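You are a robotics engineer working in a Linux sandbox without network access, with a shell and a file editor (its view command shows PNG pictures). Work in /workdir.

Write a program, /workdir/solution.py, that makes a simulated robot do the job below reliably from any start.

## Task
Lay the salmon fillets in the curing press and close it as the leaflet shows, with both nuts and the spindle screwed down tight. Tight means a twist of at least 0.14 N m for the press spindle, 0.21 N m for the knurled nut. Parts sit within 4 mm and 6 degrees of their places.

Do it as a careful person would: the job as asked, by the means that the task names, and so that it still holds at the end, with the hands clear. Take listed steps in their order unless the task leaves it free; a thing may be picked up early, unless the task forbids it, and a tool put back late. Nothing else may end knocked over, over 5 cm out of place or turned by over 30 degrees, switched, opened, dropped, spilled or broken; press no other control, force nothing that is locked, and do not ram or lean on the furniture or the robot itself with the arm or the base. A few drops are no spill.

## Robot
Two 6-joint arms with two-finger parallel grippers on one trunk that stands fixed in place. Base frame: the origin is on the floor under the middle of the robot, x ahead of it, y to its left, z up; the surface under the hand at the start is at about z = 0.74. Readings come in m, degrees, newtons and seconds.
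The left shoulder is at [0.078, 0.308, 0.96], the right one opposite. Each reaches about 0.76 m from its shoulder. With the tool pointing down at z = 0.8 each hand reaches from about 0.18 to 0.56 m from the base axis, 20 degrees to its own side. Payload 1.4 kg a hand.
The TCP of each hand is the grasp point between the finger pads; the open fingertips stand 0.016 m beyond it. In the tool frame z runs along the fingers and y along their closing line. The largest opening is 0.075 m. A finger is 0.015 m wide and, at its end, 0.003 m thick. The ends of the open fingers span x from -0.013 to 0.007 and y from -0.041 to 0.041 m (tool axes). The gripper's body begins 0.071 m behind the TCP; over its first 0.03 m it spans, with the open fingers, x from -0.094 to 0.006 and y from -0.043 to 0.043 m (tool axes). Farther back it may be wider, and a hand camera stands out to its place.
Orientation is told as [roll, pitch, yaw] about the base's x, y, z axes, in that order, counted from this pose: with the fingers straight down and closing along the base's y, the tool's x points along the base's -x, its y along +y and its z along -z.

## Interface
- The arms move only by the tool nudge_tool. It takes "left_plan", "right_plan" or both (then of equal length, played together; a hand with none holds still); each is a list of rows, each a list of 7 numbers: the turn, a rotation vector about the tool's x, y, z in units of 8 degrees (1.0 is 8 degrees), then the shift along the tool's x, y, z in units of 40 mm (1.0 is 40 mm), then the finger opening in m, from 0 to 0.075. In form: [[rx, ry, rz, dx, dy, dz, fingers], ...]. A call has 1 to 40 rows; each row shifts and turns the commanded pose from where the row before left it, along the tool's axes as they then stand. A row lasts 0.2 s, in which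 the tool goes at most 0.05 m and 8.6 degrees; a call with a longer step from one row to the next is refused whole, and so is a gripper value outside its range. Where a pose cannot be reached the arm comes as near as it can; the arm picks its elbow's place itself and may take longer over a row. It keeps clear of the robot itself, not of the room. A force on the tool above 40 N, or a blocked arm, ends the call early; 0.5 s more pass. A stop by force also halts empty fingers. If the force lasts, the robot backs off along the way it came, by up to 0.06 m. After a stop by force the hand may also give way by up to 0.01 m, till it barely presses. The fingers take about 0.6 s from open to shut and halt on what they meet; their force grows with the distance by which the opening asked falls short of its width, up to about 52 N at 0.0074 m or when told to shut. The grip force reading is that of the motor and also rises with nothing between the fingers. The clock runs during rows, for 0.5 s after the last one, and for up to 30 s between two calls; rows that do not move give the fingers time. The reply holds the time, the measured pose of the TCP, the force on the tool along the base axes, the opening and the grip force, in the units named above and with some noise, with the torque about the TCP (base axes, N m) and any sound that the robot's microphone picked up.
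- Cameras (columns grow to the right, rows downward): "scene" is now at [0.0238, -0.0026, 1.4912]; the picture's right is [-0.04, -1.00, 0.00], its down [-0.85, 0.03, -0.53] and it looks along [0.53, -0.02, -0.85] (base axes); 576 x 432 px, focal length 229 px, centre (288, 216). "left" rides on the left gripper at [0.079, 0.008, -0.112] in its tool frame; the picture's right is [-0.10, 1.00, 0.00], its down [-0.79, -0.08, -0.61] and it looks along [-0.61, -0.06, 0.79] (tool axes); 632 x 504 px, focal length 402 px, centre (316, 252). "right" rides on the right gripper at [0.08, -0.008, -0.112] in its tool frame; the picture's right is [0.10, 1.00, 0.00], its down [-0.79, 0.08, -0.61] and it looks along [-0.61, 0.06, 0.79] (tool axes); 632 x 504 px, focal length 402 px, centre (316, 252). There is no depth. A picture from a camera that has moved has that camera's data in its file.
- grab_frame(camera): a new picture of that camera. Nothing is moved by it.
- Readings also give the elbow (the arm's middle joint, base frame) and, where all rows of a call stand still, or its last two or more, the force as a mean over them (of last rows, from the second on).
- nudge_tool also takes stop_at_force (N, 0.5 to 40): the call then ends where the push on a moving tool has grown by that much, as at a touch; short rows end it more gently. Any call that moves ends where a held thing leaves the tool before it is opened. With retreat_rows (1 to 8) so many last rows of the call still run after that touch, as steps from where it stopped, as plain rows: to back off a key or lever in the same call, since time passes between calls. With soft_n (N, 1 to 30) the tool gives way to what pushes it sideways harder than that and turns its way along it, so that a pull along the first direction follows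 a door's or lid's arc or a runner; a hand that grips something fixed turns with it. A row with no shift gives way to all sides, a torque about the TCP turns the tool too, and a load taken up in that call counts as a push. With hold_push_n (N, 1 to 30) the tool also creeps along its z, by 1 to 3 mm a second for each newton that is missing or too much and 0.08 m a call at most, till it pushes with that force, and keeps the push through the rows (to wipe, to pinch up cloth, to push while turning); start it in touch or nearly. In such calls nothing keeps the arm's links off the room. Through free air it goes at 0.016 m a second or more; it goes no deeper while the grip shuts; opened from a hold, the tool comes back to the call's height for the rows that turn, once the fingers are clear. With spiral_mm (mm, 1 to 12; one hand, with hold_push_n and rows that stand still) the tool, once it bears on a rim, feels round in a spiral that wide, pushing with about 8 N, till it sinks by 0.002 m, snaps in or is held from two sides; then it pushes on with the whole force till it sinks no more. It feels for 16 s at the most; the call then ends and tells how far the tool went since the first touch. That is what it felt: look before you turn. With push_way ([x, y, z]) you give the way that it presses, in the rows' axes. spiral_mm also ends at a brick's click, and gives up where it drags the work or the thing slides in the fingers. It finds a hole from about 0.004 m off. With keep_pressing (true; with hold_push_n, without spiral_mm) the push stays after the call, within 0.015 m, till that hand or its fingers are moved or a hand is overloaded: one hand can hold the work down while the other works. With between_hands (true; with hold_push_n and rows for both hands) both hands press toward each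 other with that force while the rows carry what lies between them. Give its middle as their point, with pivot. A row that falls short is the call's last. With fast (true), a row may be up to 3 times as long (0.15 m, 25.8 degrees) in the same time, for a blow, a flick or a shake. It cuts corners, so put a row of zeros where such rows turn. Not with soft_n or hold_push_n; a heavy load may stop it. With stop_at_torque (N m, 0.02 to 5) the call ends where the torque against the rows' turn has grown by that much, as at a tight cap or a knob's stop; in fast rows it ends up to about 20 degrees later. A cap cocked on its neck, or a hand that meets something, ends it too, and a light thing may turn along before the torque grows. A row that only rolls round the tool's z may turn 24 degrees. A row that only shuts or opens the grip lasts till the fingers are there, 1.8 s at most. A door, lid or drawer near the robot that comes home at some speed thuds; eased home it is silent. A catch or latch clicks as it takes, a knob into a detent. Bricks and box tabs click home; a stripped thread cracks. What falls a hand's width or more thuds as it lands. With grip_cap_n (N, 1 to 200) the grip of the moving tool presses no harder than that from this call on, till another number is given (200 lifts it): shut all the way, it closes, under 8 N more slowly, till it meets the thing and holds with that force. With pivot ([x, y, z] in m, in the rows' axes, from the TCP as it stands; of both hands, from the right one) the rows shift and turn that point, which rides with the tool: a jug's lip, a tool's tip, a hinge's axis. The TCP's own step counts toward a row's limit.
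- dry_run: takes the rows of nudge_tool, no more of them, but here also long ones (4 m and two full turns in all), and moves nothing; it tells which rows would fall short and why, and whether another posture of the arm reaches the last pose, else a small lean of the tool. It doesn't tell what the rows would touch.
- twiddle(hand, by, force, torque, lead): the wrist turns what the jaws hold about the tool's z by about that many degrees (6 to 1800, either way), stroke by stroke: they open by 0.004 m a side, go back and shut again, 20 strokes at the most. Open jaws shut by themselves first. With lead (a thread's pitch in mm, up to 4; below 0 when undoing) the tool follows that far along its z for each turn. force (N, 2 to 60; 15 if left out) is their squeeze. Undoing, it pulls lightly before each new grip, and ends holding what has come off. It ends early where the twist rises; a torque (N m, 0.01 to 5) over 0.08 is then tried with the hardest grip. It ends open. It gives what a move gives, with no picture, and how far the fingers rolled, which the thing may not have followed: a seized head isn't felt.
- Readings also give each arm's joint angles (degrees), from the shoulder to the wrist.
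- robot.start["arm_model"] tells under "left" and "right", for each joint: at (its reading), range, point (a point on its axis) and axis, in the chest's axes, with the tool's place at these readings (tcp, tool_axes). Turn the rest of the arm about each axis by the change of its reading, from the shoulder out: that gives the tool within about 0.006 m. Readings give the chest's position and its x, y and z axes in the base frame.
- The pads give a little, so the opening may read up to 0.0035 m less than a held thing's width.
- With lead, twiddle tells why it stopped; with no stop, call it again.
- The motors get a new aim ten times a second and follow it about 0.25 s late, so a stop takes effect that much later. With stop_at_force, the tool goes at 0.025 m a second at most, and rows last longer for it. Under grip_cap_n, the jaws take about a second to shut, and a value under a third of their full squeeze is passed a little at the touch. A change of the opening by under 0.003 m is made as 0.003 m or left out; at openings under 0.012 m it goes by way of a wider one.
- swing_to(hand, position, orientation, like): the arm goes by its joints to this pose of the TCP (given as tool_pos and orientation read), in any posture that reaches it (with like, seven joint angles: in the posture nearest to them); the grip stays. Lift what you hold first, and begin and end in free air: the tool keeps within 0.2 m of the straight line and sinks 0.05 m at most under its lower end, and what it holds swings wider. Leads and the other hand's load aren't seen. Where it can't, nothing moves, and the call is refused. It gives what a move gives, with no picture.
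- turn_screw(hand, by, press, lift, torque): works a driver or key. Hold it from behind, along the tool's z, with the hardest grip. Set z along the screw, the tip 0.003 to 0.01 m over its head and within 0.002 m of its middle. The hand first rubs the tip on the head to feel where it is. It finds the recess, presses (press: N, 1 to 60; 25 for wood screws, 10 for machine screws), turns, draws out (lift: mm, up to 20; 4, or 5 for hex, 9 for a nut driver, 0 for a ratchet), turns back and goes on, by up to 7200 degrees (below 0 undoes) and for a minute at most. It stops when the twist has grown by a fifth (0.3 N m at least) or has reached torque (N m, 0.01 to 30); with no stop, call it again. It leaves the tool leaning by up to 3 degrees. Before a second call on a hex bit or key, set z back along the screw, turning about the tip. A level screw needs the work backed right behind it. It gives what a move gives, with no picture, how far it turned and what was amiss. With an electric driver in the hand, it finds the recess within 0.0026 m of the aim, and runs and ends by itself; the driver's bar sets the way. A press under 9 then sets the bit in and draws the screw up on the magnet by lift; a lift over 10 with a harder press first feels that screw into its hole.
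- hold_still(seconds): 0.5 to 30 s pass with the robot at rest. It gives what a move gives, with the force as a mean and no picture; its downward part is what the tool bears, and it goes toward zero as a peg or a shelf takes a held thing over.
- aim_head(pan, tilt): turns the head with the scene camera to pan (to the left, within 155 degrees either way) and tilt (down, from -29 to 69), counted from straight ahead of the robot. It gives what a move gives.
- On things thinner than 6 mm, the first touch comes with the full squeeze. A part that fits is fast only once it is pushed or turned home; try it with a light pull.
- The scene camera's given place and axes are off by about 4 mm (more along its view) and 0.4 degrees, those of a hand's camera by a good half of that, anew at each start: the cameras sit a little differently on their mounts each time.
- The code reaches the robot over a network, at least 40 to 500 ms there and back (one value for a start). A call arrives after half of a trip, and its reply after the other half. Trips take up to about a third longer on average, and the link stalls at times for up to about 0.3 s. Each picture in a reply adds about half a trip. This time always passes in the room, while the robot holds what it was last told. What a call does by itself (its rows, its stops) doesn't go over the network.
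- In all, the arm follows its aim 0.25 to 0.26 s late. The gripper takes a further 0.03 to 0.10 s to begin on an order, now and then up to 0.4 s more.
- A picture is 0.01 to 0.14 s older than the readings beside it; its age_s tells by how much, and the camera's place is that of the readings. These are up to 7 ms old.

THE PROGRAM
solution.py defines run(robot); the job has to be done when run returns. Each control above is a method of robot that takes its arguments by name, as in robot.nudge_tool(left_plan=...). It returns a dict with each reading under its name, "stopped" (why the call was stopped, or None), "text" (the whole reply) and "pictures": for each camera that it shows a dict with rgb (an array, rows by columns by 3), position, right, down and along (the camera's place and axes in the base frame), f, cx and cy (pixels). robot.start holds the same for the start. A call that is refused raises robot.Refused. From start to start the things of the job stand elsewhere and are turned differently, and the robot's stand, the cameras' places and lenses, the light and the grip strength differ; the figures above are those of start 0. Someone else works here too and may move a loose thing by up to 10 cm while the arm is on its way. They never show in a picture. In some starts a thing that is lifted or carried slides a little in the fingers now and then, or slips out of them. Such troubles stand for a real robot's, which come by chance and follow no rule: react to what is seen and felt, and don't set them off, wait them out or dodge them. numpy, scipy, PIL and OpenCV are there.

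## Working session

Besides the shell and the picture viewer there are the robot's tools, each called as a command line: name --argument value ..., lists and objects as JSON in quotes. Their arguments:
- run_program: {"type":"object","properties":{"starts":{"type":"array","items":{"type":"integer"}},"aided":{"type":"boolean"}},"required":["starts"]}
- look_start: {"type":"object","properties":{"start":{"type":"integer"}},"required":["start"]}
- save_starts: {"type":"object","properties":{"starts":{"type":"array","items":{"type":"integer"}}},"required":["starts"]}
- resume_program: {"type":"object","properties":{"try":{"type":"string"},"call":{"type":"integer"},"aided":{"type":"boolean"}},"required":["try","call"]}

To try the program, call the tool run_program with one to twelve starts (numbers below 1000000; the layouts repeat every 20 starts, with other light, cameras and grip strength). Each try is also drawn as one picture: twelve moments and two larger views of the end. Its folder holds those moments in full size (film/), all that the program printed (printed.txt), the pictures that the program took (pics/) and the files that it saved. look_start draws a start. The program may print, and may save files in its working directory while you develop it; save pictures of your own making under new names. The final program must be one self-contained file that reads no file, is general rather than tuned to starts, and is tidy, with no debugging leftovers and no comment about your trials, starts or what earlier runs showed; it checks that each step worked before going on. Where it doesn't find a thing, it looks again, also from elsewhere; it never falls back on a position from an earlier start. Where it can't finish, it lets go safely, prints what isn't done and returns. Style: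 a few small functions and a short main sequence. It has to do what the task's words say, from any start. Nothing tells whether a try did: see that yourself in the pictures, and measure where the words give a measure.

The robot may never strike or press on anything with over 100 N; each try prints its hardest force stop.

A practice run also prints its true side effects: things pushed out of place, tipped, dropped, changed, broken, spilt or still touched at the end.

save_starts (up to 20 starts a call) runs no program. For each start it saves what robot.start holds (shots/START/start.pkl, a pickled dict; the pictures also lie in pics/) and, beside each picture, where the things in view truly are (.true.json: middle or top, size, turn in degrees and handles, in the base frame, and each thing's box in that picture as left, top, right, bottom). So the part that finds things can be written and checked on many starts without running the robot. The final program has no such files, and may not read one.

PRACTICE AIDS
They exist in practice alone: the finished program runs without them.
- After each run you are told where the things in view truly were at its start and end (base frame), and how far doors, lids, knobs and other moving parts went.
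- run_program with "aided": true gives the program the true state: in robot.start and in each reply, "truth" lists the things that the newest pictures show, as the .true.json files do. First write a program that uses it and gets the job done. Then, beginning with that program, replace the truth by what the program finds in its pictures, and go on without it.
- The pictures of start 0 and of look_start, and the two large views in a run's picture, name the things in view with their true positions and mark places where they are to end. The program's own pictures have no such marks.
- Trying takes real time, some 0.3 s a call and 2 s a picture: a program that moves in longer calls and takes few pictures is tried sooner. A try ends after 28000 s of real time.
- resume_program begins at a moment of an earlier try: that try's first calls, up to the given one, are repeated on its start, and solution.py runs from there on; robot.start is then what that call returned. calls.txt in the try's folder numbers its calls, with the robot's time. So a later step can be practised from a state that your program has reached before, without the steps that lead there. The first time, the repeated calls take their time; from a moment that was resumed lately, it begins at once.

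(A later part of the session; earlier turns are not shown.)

View /workdir/pics/a.png

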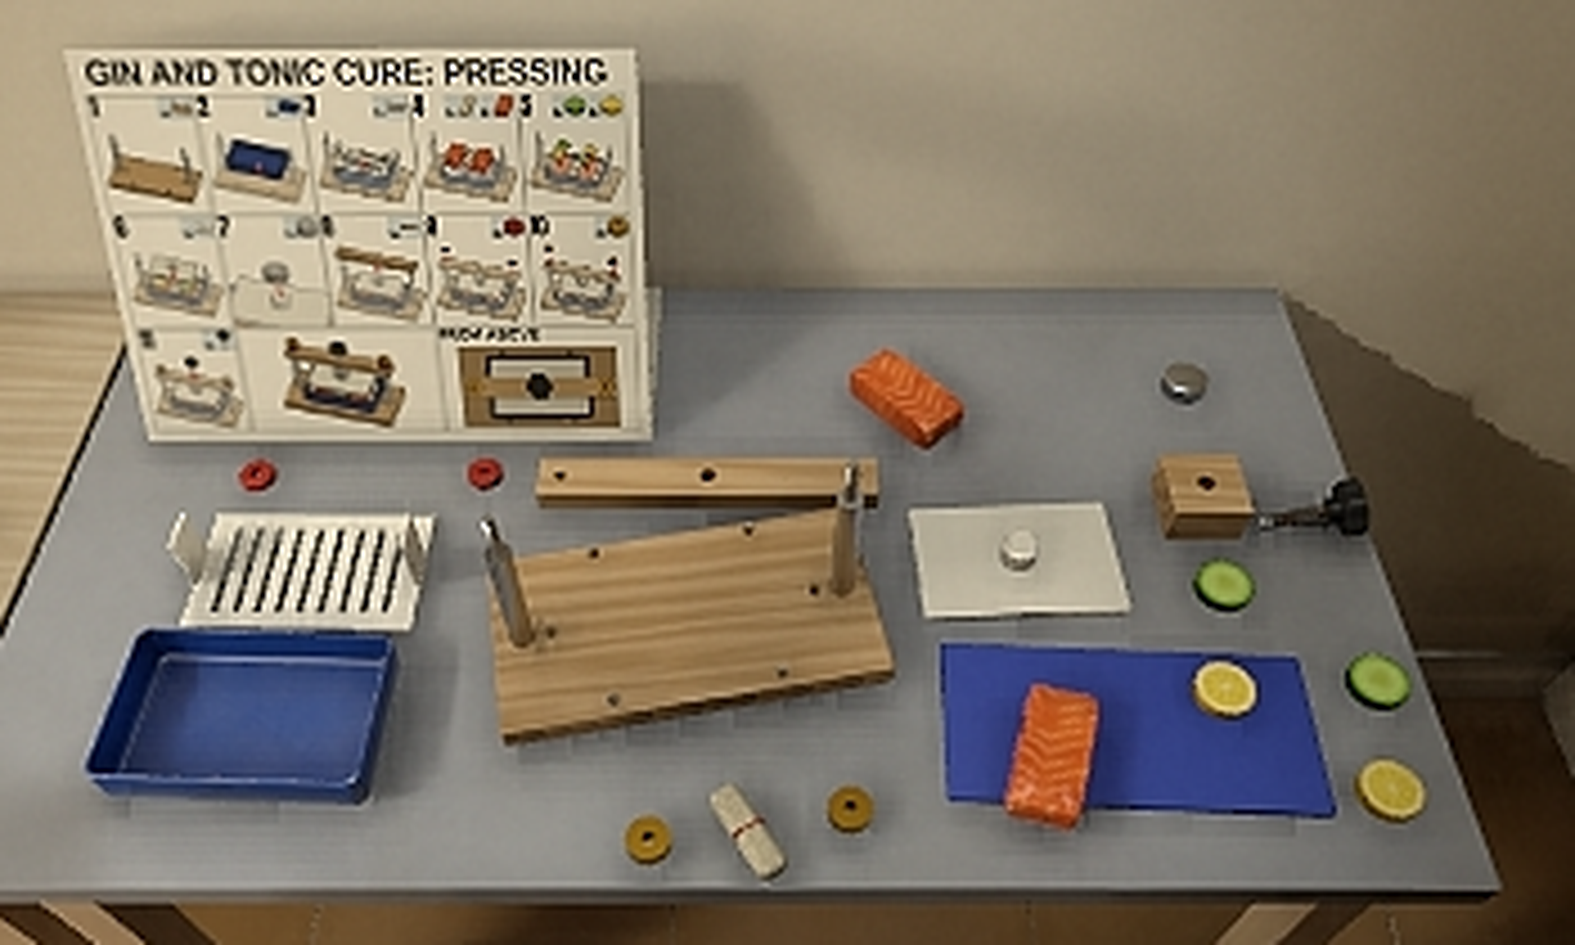

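```bash
cd /workdir; cat > base.py <<'E'
import numpy as np, cv2, time, os, pickle
from scipy.spatial.transform import Rotation as Rot
R0 = np.diag([-1., 1., -1.])
def rpy2R(o): return Rot.from_euler('xyz', o, degrees=True).as_matrix() @ R0
def R2rpy(R): return Rot.from_matrix(R @ R0.T).as_euler('xyz', degrees=True)
class Bot:
    def __init__(s, robot):
        s.r = robot; s.last = robot.start
        s.cmd = {h: (np.array(robot.start[h+'_tool_pos']), rpy2R(robot.start[h+'_orientation'])) for h in ('left','right')}
        s.g = {h: .075 for h in ('left','right')}
    def pose(s, h): return np.array(s.last[h+'_tool_pos']), rpy2R(s.last[h+'_orientation'])
    def rows(s, h, p, R, g, step=.03, ang=8, start=None):
        p0, Rr = start or s.cmd[h]
        rv = Rot.from_matrix(Rr.T @ R).as_rotvec()
        n = max(1, int(np.ceil(max(np.linalg.norm(p-p0)/step, np.degrees(np.linalg.norm(rv))/ang))))
        out = []
        for i in range(n):
            d = Rr.T @ (p-p0)/n
            out.append([*(np.degrees(rv)/n/8), *(d/.04), g])
            Rr = Rr @ Rot.from_rotvec(rv/n).as_matrix()
        return [[float(x) for x in r] for r in out]
    def go(s, h, p, o, g=None, **kw):
        p = np.array(p, float); R = rpy2R(o) if np.ndim(o) == 1 else o
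        if g is not None: s.g[h] = g
        rows = s.rows(h, p, R, s.g[h], step=kw.pop('step', .03))
        s.last = s.r.nudge_tool(**{h+'_plan': rows}, **kw)
        s.cmd[h] = (p, R)
        print('go', h, p, R2rpy(R).round(1), '->', s.last[h+'_tool_pos'], s.last[h+'_orientation'], s.last[h+'_force'], s.last['stopped'], list(s.last.get('pictures',{})))
        return s.last
E
cat > main0.py <<'E'
def run(robot):
    print(os.getcwd(), os.listdir('.'))
    print([m for m in dir(robot) if not m.startswith('_')])
    b = Bot(robot)
    r = b.go('left', [.45,.30,1.0], [0,-30,0]); print(r['text'])
    r = robot.grab_frame(camera='left'); print(r['text']); print(r.keys())
    for y in (.40,.30,.20):
        for z in (1.03,.95):
            b.go('left', [.60,y,z], [0,-50,0])
            robot.grab_frame(camera='left')
    r = robot.dry_run(left_plan=b.rows('left', np.array([.8,-.2,.8]), rpy2R([0,0,0]), .075)); print(r)
E
cat base.py main0.py > solution.py
python3 - <<'E'
import pickle,numpy as np
d=pickle.load(open('/workdir/shots/3/start.pkl','rb'))
c=d['pictures']['scene']
def ray(u,v): return c['along']+c['right']*(u-c['cx'])/c['f']+c['down']*(v-c['cy'])/c['f']
for u,v in [(150,440),(653,440)]:
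    r=ray(120+u/4.5,90+v/4.5); print(c['position']+r*(0.74-c['position'][2])/r[2])
for u,v in [(65,50),(635,50)]:
    r=ray(120+u/4.5,90+v/4.5); print([ (c['position']+r*(z-c['position'][2])/r[2]).round(3) for z in (0.95,1.0,1.05)])
E
```

```text
[0.70992993 0.51110869 0.74      ]
[0.71064935 0.08791971 0.74      ]
[array([0.947, 0.566, 0.95 ]), array([0.863, 0.514, 1.   ]), array([0.778, 0.462, 1.05 ])]
[array([0.948, 0.1  , 0.95 ]), array([0.863, 0.091, 1.   ]), array([0.779, 0.082, 1.05 ])]
```

run_program --starts '[3]'

```text
start 3: the program ran to its end; ended at 15 s after 15 calls; force stops 0; side effects: none; picture: runs/003_start3/film.png
truly, at the start (base frame, m): press base middle [0.517, 0.053, 0.822], turned -79.0 degrees; curing dish middle [0.435, 0.352, 0.758], turned -92.0 degrees; drain rack middle [0.568, 0.343, 0.769], turned -90.0 degrees; salmon fillet middle [0.743, -0.125, 0.753], turned 132.0 degrees; lemon slice middle [0.458, -0.331, 0.753], turned 6.0 degrees; cucumber slice middle [0.469, -0.446, 0.745], turned -91.0 degrees; salmon fillet middle [0.403, -0.2, 0.761], turned 73.0 degrees; lemon slice middle [0.384, -0.429, 0.745], turned 82.0 degrees; cucumber slice middle [0.553, -0.355, 0.745], turned -49.0 degrees; juniper sachet middle [0.353, 0.006, 0.749], turned -57.0 degrees; press plate middle [0.579, -0.201, 0.753], turned -87.0 degrees; thrust cap middle [0.766, -0.368, 0.748], turned 156.0 degrees; press beam middle [0.652, 0.04, 0.75], turned -90.0 degrees; collar middle [0.664, 0.408, 0.744], turned -109.0 degrees; collar middle [0.666, 0.223, 0.744], turned -115.0 degrees; press spindle middle [0.615, -0.434, 0.756], turned 0.0 degrees
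truly, at the end (base frame, m): press base middle [0.517, 0.053, 0.822], turned -79.0 degrees; curing dish middle [0.435, 0.352, 0.758], turned -92.0 degrees; drain rack middle [0.568, 0.343, 0.769], turned -90.0 degrees; salmon fillet middle [0.743, -0.125, 0.753], turned 132.0 degrees; lemon slice middle [0.458, -0.331, 0.753], turned 6.0 degrees; cucumber slice middle [0.469, -0.446, 0.745], turned -91.0 degrees; salmon fillet middle [0.403, -0.2, 0.761], turned 73.0 degrees; lemon slice middle [0.384, -0.429, 0.745], turned 82.0 degrees; cucumber slice middle [0.553, -0.355, 0.745], turned -49.0 degrees; juniper sachet middle [0.353, 0.006, 0.749], turned -57.0 degrees; press plate middle [0.579, -0.201, 0.753], turned -87.0 degrees; thrust cap middle [0.766, -0.368, 0.748], turned 156.0 degrees; press beam middle [0.652, 0.04, 0.75], turned -90.0 degrees; collar middle [0.664, 0.408, 0.744], turned -109.0 degrees; collar middle [0.666, 0.223, 0.744], turned -115.0 degrees; press spindle middle [0.615, -0.434, 0.756], turned 0.0 degrees
/workdir/runs/003_start3 ['.link', 'solution.py', 'printed.txt', 'pics']
['Refused', 'start']
go left [0.45 0.3  1.  ] [  0. -30.   0.] -> [0.4441, 0.2997, 0.9995] [0.0, -28.8, -1.1] [0.1, 0.8, 1.7] None []
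time: 2.3
left_tool_pos: [0.4441, 0.2997, 0.9995]
left_orientation: [0.0, -28.8, -1.1]
left_force: [0.1, 0.8, 1.7]
left_wrist_torque: [-0.01, 0.07, -0.04]
left_width: 0.0751
left_grasp_force: 0.1
left_joint angles: [-0.1, 7.5, 0.0, 94.0, 49.6, 89.4, -1.1]
left_elbow: [0.1149, 0.3, 1.222]
right_tool_pos: [0.233, -0.4916, 0.9674]
right_orientation: [-0.2, 0.6, -0.6]
right_force: [-0.5, 0.3, 0.3]
right_wrist_torque: [0.02, 0.02, 0.0]
right_width: 0.0751
right_grasp_force: 0.2
right_joint angles: [-41.2, 4.2, 0.0, 103.2, 72.9, 90.5, -40.6]
right_elbow: [0.0899, -0.3259, 1.2229]
left joints allow a turn about the tool's z of: [120.0, -120.0]
chest position: [-0.0002, 0.0001, 0.96]
chest axes: [[1.0, 0.0, 0.0], [0.0, 1.0, 0.0], [0.0, 0.0, 1.0]]
head pan, tilt: [0.1, 53.9]
taken
dict_keys(['stopped', 'text', 'taken', 'pictures'])
go left [0.6  0.4  1.03] [  0. -50.   0.] -> [0.5967, 0.4022, 1.028] [0.2, -49.2, 0.7] [-3.4, -1.4, -0.4] None []
go left [0.6  0.4  0.95] [  0. -50.   0.] -> [0.5926, 0.3991, 0.948] [-0.6, -48.4, 0.8] [-0.1, -0.5, 2.1] None []
go left [0.6  0.3  1.03] [  0. -50.   0.] -> [0.6037, 0.2991, 1.0281] [0.2, -50.9, -1.1] [0.1, -0.2, -3.0] None []
go left [0.6  0.3  0.95] [  0. -50.   0.] -> [0.5922, 0.3002, 0.9482] [0.3, -48.3, -0.7] [0.2, 0.2, 1.4] None []
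go left [0.6  0.2  1.03] [  0. -50.   0.] -> [0.6041, 0.1988, 1.035] [-0.4, -51.6, -0.7] [-6.0, 1.2, -2.4] None []
go left [0.6  0.2  0.95] [  0. -50.   0.] -> [0.5943, 0.2016, 0.9486] [0.7, -48.4, -1.0] [-0.6, 0.1, 2.0] None []
{'stopped': None, 'text': 'left hand would fall short: row 4, 5, 6, 7, 8, 9, 10, 11, 12, 13, 14, 15, 16 (row 4: the arm is stretched; short by 0.009 m and 1.0 degrees; no clear posture reaches the last pose from here)', 'left hand would fall short': 'row 4, 5, 6, 7, 8, 9, 10, 11, 12, 13, 14, 15, 16 (row 4: the arm is stretched; short by 0.009 m and 1.0 degrees; no clear posture reaches the last pose from here)', 'pictures': {}}
```

```bash
cd /workdir; ls runs/003_start3 runs/003_start3/*/; cat runs/003_start3/calls.txt | cut -c1-200
```

```text
runs/003_start3:
calls.txt
film
film.png
pics
printed.txt
solution.py

runs/003_start3/film/:
00_0s.png
01_0s.png
02_5s.png
03_5s.png
04_5s.png
05_5s.png
06_10s.png
07_10s.png
08_10s.png
09_10s.png
10_15s.png
11_15s.png

runs/003_start3/pics/:
000_left.json
000_left.png
000_right.json
000_right.png
000_scene.json
000_scene.png
002_left.json
002_left.png
004_left.json
004_left.png
007_left.json
007_left.png
009_left.json
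009_left.png
012_left.json
012_left.png
014_left.json
014_left.png
016_left.json
016_left.png
1 2.3 s nudge_tool
2 2.5 s grab_frame
3 4.8 s nudge_tool
4 5.1 s grab_frame
5 6.5 s nudge_tool
6 6.8 s grab_frame
7 8.6 s nudge_tool
8 8.9 s grab_frame
9 10.3 s nudge_tool
10 10.6 s grab_frame
11 12.4 s nudge_tool
12 12.6 s grab_frame
13 14.1 s nudge_tool
14 14.3 s grab_frame
15 14.7 s dry_run
```

View /workdir/runs/003_start3/film.png

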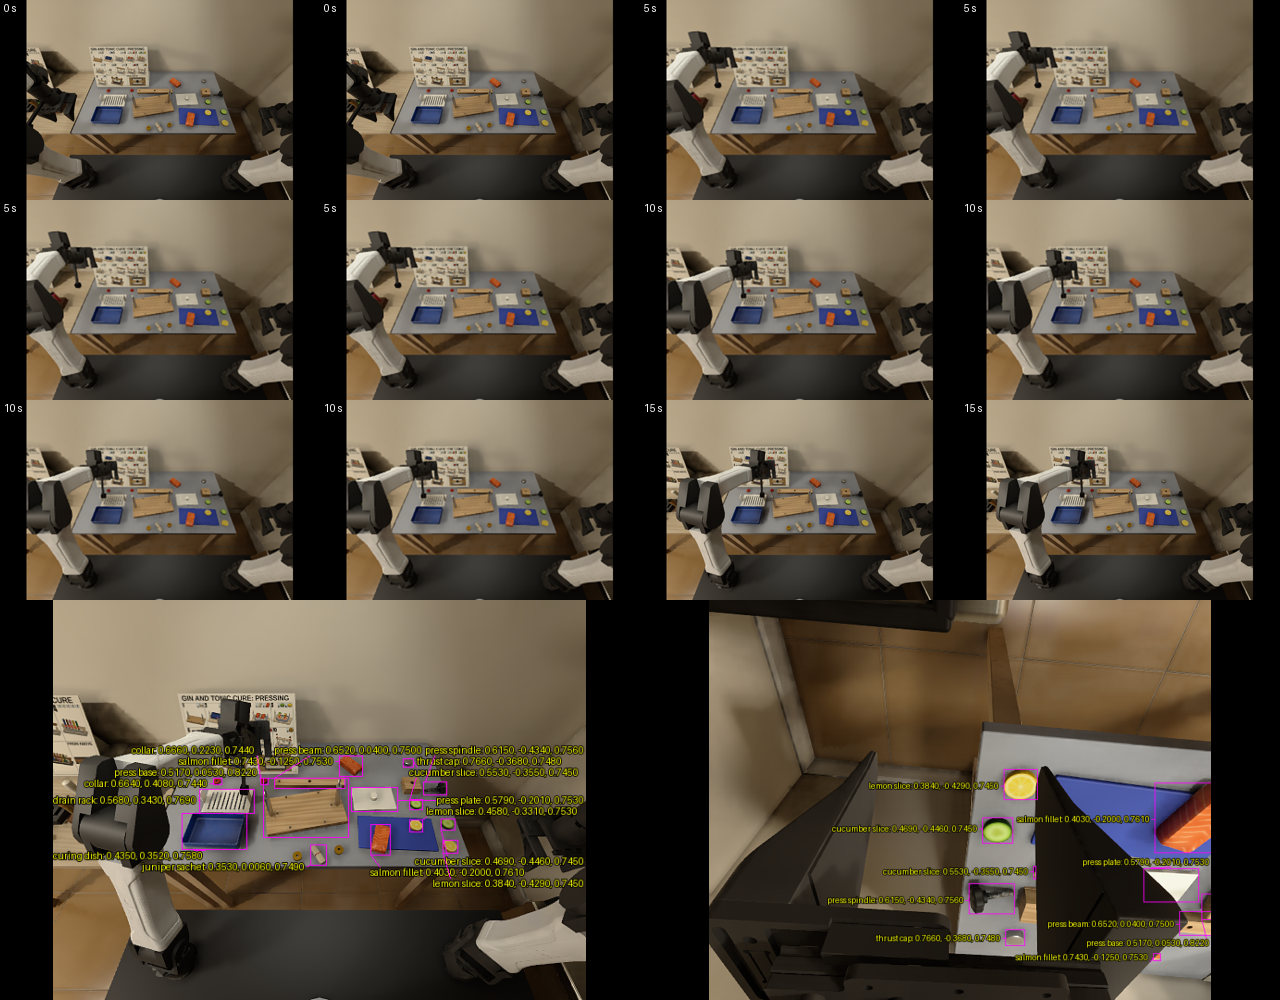

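```bash
cd /workdir; python3 -c "
from PIL import Image
import glob
fs=sorted(glob.glob('runs/003_start3/pics/*_left.png'))[2:]
W=Image.new('RGB',(632*3,504*2))
for i,f in enumerate(fs): W.paste(Image.open(f).rotate(180),(632*(i//2),504*(i%2)))
W.save('pics/a.png')
"
```

```text
(no output)
```

View /workdir/pics/a.png

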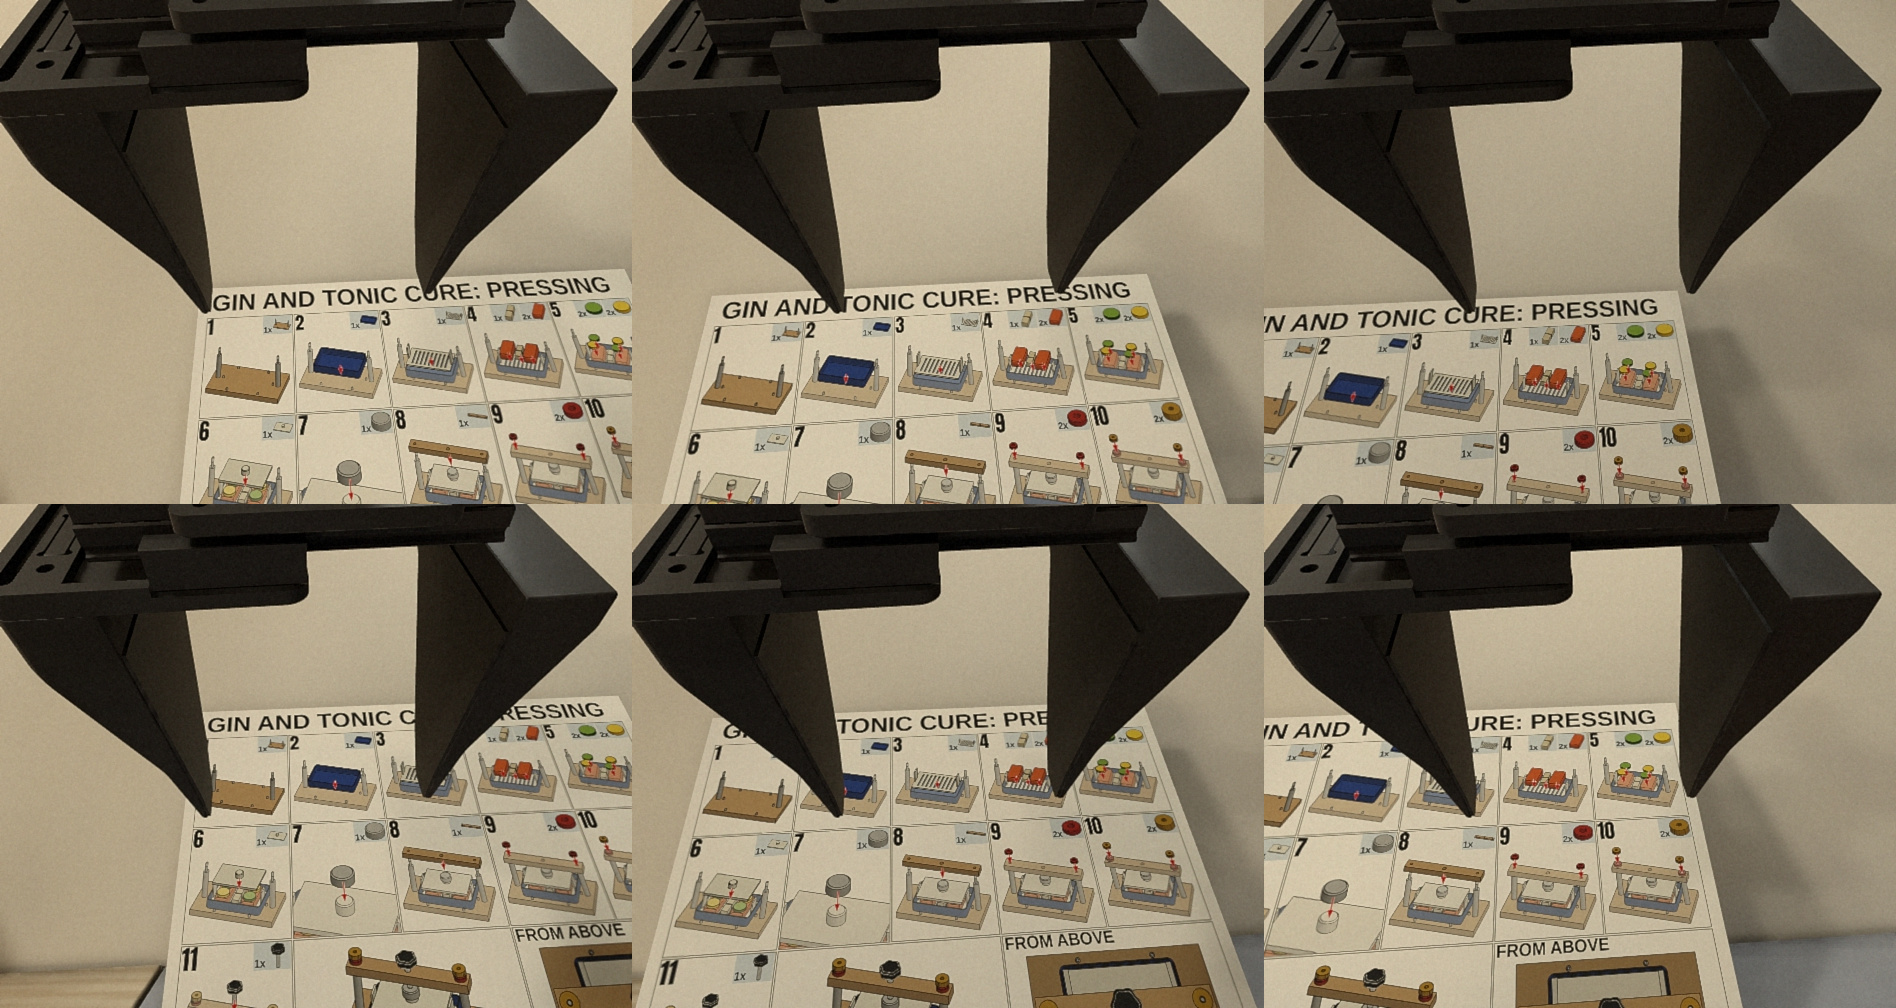

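```bash
cd /workdir; cat > main0.py <<'E'
def run(robot):
    b = Bot(robot)
    r = b.go('left', [.45,.30,1.05], [0,-30,0])
    for y in (.38,.30,.22,.135):
        b.go('left', [.79,y,.985], [0,-48,0])
        robot.grab_frame(camera='left')
    b.go('left', [.70,.14,.985], [0,-48,0])
    for y in (.14,.22,.30,.38,.465):
        b.go('left', [.745,y,.91], [0,-45,0])
        robot.grab_frame(camera='left')
    b.go('left', [.66,.465,.91], [0,-45,0])
    for y in (.465,.34,.17):
        b.go('left', [.695,y,.86], [0,-32,0])
        robot.grab_frame(camera='left')
E
cat base.py main0.py > solution.py
```

```text
(no output)
```

run_program --starts '[3]'

```text
start 3: the program ran to its end; ended at 27 s after 27 calls; force stops 0; side effects: none; picture: runs/004_start3/film.png
truly, at the start (base frame, m): press base middle [0.517, 0.053, 0.822], turned -79.0 degrees; curing dish middle [0.435, 0.352, 0.758], turned -92.0 degrees; drain rack middle [0.568, 0.343, 0.769], turned -90.0 degrees; salmon fillet middle [0.743, -0.125, 0.753], turned 132.0 degrees; lemon slice middle [0.458, -0.331, 0.753], turned 6.0 degrees; cucumber slice middle [0.469, -0.446, 0.745], turned -91.0 degrees; salmon fillet middle [0.403, -0.2, 0.761], turned 73.0 degrees; lemon slice middle [0.384, -0.429, 0.745], turned 82.0 degrees; cucumber slice middle [0.553, -0.355, 0.745], turned -49.0 degrees; juniper sachet middle [0.353, 0.006, 0.749], turned -57.0 degrees; press plate middle [0.579, -0.201, 0.753], turned -87.0 degrees; thrust cap middle [0.766, -0.368, 0.748], turned 156.0 degrees; press beam middle [0.652, 0.04, 0.75], turned -90.0 degrees; collar middle [0.664, 0.408, 0.744], turned -109.0 degrees; collar middle [0.666, 0.223, 0.744], turned -115.0 degrees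; press spindle middle [0.615, -0.434, 0.756], turned 0.0 degrees
truly, at the end (base frame, m): press base middle [0.517, 0.053, 0.822], turned -79.0 degrees; curing dish middle [0.435, 0.352, 0.758], turned -92.0 degrees; drain rack middle [0.568, 0.343, 0.769], turned -90.0 degrees; salmon fillet middle [0.743, -0.125, 0.753], turned 132.0 degrees; lemon slice middle [0.458, -0.331, 0.753], turned 6.0 degrees; cucumber slice middle [0.469, -0.446, 0.745], turned -91.0 degrees; salmon fillet middle [0.403, -0.2, 0.761], turned 73.0 degrees; lemon slice middle [0.384, -0.429, 0.745], turned 82.0 degrees; cucumber slice middle [0.553, -0.355, 0.745], turned -49.0 degrees; juniper sachet middle [0.353, 0.006, 0.749], turned -57.0 degrees; press plate middle [0.579, -0.201, 0.753], turned -87.0 degrees; thrust cap middle [0.766, -0.368, 0.748], turned 156.0 degrees; press beam middle [0.652, 0.04, 0.75], turned -90.0 degrees; collar middle [0.664, 0.408, 0.744], turned -109.0 degrees; collar middle [0.666, 0.223, 0.744], turned -115.0 degrees; press spindle middle [0.615, -0.434, 0.756], turned 0.0 degrees
go left [0.45 0.3  1.05] [  0. -30.   0.] -> [0.4451, 0.2996, 1.0487] [-0.3, -29.0, -0.9] [-2.5, 0.7, -1.9] None []
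go left [0.79  0.38  0.985] [  0. -48.   0.] -> [0.6488, 0.3482, 1.017] [0.2, -42.1, 0.6] [-4.1, -0.5, -1.2] None []
go left [0.79  0.3   0.985] [  0. -48.   0.] -> [0.6398, 0.2652, 1.0085] [0.0, -39.6, -1.0] [-3.3, -0.1, -1.9] None []
go left [0.79  0.22  0.985] [  0. -48.   0.] -> [0.6433, 0.2207, 1.0134] [-0.2, -41.3, -0.7] [-3.5, 0.4, -0.1] None []
go left [0.79  0.135 0.985] [  0. -48.   0.] -> [0.643, 0.201, 1.016] [-0.5, -42.2, -0.5] [-1.6, -1.0, 1.2] None []
go left [0.7   0.14  0.985] [  0. -48.   0.] -> [0.5489, 0.2085, 1.0167] [0.2, -39.4, -0.8] [4.4, -0.7, 2.6] None []
go left [0.745 0.14  0.91 ] [  0. -45.   0.] -> [0.5812, 0.2107, 0.9396] [0.4, -36.5, 0.0] [-6.2, 1.8, -2.9] None []
go left [0.745 0.22  0.91 ] [  0. -45.   0.] -> [0.5865, 0.2899, 0.9365] [0.3, -37.0, 1.0] [7.4, -0.5, 0.8] None []
go left [0.745 0.3   0.91 ] [  0. -45.   0.] -> [0.5888, 0.3695, 0.9452] [0.4, -38.5, 1.0] [-7.8, -1.8, -1.7] None []
go left [0.745 0.38  0.91 ] [  0. -45.   0.] -> [0.5895, 0.4498, 0.9449] [0.4, -38.3, 0.5] [-8.4, -1.5, -1.8] None []
go left [0.745 0.465 0.91 ] [  0. -45.   0.] -> [0.5898, 0.5374, 0.9454] [1.1, -38.7, 0.5] [-6.6, -3.2, -2.9] None []
go left [0.66  0.465 0.91 ] [  0. -45.   0.] -> [0.4995, 0.5334, 0.9474] [-0.6, -36.4, 1.3] [4.3, 3.6, 0.3] None []
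go left [0.695 0.465 0.86 ] [  0. -32.   0.] -> [0.5373, 0.5354, 0.9007] [0.3, -26.6, -0.4] [-7.0, -3.6, -1.1] None []
go left [0.695 0.34  0.86 ] [  0. -32.   0.] -> [0.529, 0.4057, 0.8963] [-0.6, -24.0, -0.7] [5.9, 1.5, 0.1] None []
go left [0.695 0.17  0.86 ] [  0. -32.   0.] -> [0.5296, 0.2399, 0.8975] [-0.4, -24.7, -0.9] [-5.9, 0.7, -0.3] None []
```

```bash
cd /workdir; cat > kin.py <<'E'
import numpy as np, pickle
from scipy.spatial.transform import Rotation as Rot
np.set_printoptions(precision=4, suppress=True, linewidth=160)
def zero_model(m, q0):
    P=np.array(m['point']);A=np.array(m['axis']);tcp=np.array(m['tcp']);T=np.array(m['tool_axes']).T
    for i in range(7):
        if i==2: continue
        R=Rot.from_rotvec(A[i]/np.linalg.norm(A[i])*np.radians(q0[i]-m['at'][i])).as_matrix()
        P[i+1:]=(P[i+1:]-P[i])@R.T+P[i];A[i+1:]=A[i+1:]@R.T;tcp=R@(tcp-P[i])+P[i];T=R@T
    return P,A,tcp,T
if __name__=='__main__':
    for s in (0,3,7):
        d=pickle.load(open(f'shots/{s}/start.pkl','rb'))
        for h in ('left','right'):
            P,A,t,T=zero_model(d['arm_model'][h],[0,0,0,90,90,90,0])
            if s==0: print(P,A)
            print(s,h,t,T.ravel(), d['chest position'])
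    for s in range(20):
        d=pickle.load(open(f'shots/{s}/start.pkl','rb'))
        c=d['pictures']
        print(s,d['left_tool_pos'],d['right_tool_pos'],d['head pan, tilt'],c['scene']['position'],c['scene']['f'],c['left']['f'],c['right']['f'],d['chest position'])
E
python3 kin.py; python3 -c "
from PIL import Image
import glob
fs=sorted(glob.glob('runs/004_start3/pics/*_left.png'))[1:]
print(len(fs))
W=Image.new('RGB',(632*3,300*4))
for i,f in enumerate(fs): W.paste(Image.open(f).rotate(180).crop((0,204,632,504)),(632*(i%3),300*(i//3)))
W.save('pics/a.png')
"
```

```text
[[ 0.06    0.3    -0.0409]
 [ 0.08    0.3     0.    ]
 [ 0.08    0.3     0.    ]
 [ 0.08    0.3     0.264 ]
 [ 0.325   0.3     0.324 ]
 [ 0.3645  0.3     0.25  ]
 [ 0.325   0.3     0.2147]] [[ 0.  0. -1.]
 [ 0.  1.  0.]
 [ 0.  0.  0.]
 [ 0.  1. -0.]
 [ 0.  1. -0.]
 [ 1. -0.  0.]
 [-0. -0.  1.]]
0 left [0.281  0.3    0.0837] [-1.      0.      0.     -0.      1.      0.      0.      0.0001 -1.    ] [0.0, -0.0001, 0.9601]
[[ 0.06   -0.3    -0.0409]
 [ 0.08   -0.3     0.    ]
 [ 0.08   -0.3     0.    ]
 [ 0.08   -0.3     0.264 ]
 [ 0.325  -0.3     0.324 ]
 [ 0.3645 -0.3     0.25  ]
 [ 0.325  -0.3001  0.2147]] [[ 0.      0.      1.    ]
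 [ 0.0001  1.      0.    ]
 [ 0.      0.      0.    ]
 [ 0.0001  1.     -0.    ]
 [ 0.0001  1.     -0.    ]
 [-1.      0.0001  0.0001]
 [-0.0001 -0.     -1.    ]]
0 right [ 0.281  -0.3001  0.0837] [-1.      0.0001 -0.0001  0.      1.     -0.      0.0002 -0.0001 -1.    ] [0.0, -0.0001, 0.9601]
3 left [0.281  0.3    0.0837] [-1.     -0.      0.0001 -0.      1.      0.     -0.0001  0.     -1.    ] [-0.0002, 0.0001, 0.96]
3 right [ 0.281  -0.3     0.0837] [-1.     -0.0001  0.     -0.0001  1.     -0.0001  0.     -0.0001 -1.    ] [-0.0002, 0.0001, 0.96]
7 left [0.281  0.3    0.0837] [-1.     -0.0001 -0.     -0.      1.      0.      0.      0.     -1.    ] [0.0001, -0.0, 0.9599]
7 right [ 0.281  -0.3     0.0837] [-1.     -0.0001  0.0001 -0.0001  1.      0.     -0.0001  0.     -1.    ] [0.0001, -0.0, 0.9599]
0 [0.2848, 0.4235, 1.0141] [0.337, -0.2052, 0.9674] [-2.2, 57.8] [ 0.0238 -0.0026  1.4912] 229.2 401.9 401.9 [0.0, -0.0001, 0.9601]
1 [0.3043, 0.1358, 1.0162] [0.2487, -0.4732, 0.9674] [0.7, 59.6] [0.0218 0.0008 1.489 ] 279.3 401.9 401.9 [-0.0001, -0.0001, 0.96]
2 [0.3082, 0.3672, 0.9691] [0.1788, -0.5278, 0.9675] [-15.2, 53.3] [ 0.0259 -0.0195  1.4968] 243.3 401.9 401.9 [-0.0001, 0.0, 0.9599]
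3 [0.2829, 0.4289, 0.9977] [0.2331, -0.4915, 0.9674] [0.1, 53.9] [0.0279 0.0001 1.496 ] 267.6 401.9 401.9 [-0.0002, 0.0001, 0.96]
4 [0.3206, 0.093, 0.9679] [0.3349, -0.2091, 0.9678] [-2.4, 58.9] [ 0.0225 -0.0028  1.4898] 259.7 401.9 401.9 [0.0001, -0.0001, 0.9601]
5 [0.3071, 0.1313, 0.9674] [0.3086, -0.1268, 0.9678] [7.0, 59.9] [0.0208 0.0083 1.4886] 289.2 401.9 401.9 [-0.0, -0.0001, 0.9601]
6 [0.2819, 0.4278, 0.9928] [0.2814, -0.1794, 1.0013] [0.3, 57.2] [0.0244 0.0004 1.4919] 246.2 401.9 401.9 [0.0002, 0.0001, 0.96]
7 [0.2687, 0.0585, 0.9675] [0.3407, -0.2706, 1.0] [-1.9, 58.7] [ 0.0227 -0.0023  1.49  ] 273.1 401.9 401.9 [0.0001, -0.0, 0.9599]
8 [0.258, 0.4598, 0.9927] [0.2987, -0.1496, 0.9675] [1.5, 53.4] [0.0285 0.002  1.4968] 250.8 401.9 401.9 [0.0001, 0.0001, 0.9601]
9 [0.3207, 0.0928, 0.9679] [0.3388, -0.2024, 0.9675] [-5.4, 57.5] [ 0.0238 -0.0066  1.4914] 248.6 401.9 401.9 [-0.0, 0.0, 0.9599]
10 [0.2791, 0.4288, 0.9675] [0.2878, -0.1698, 1.0273] [4.9, 59.6] [0.0215 0.0058 1.489 ] 223.3 401.9 401.9 [-0.0001, -0.0001, 0.96]
11 [0.297, 0.3986, 0.9662] [0.3058, -0.2496, 0.9671] [-14.0, 55.5] [ 0.0241 -0.0175  1.4939] 277.7 401.9 401.9 [-0.0, 0.0001, 0.9601]
12 [0.2693, 0.4467, 0.9926] [0.2503, -0.4745, 0.9915] [-10.0, 58.5] [ 0.0219 -0.012   1.4903] 224.4 401.9 401.9 [-0.0002, 0.0, 0.9602]
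13 [0.3161, 0.1078, 0.9676] [0.2404, -0.4834, 0.9671] [-1.4, 59.9] [ 0.0214 -0.0016  1.4886] 293.4 401.9 401.9 [-0.0001, -0.0, 0.96]
14 [0.3045, 0.38, 0.9646] [0.3062, -0.2503, 1.0275] [-5.1, 57.9] [ 0.0234 -0.0062  1.491 ] 223.9 401.9 401.9 [-0.0001, 0.0, 0.9602]
15 [0.2989, 0.3915, 0.9648] [0.3227, -0.228, 1.0014] [-9.2, 61.5] [ 0.0187 -0.0105  1.4868] 274.9 401.9 401.9 [0.0002, -0.0001, 0.9599]
16 [0.2745, 0.4377, 1.0112] [0.2963, -0.1552, 1.0024] [3.6, 59.2] [0.022  0.0043 1.4894] 224.8 401.9 401.9 [0.0003, -0.0, 0.96]
17 [0.297, 0.3973, 0.9628] [0.3024, -0.2543, 0.9672] [-5.4, 58.9] [ 0.0221 -0.0065  1.4898] 296.4 401.9 401.9 [0.0002, -0.0, 0.9601]
18 [0.3101, 0.3616, 0.9634] [0.2901, -0.3046, 1.0027] [-16.4, 66.9] [ 0.0104 -0.0166  1.4809] 281.2 401.9 401.9 [-0.0001, 0.0, 0.9599]
19 [0.268, 0.0588, 1.0108] [0.3557, -0.2548, 0.9676] [-4.5, 56.5] [ 0.025  -0.0056  1.4927] 243.4 401.9 401.9 [-0.0, -0.0, 0.96]
12
```

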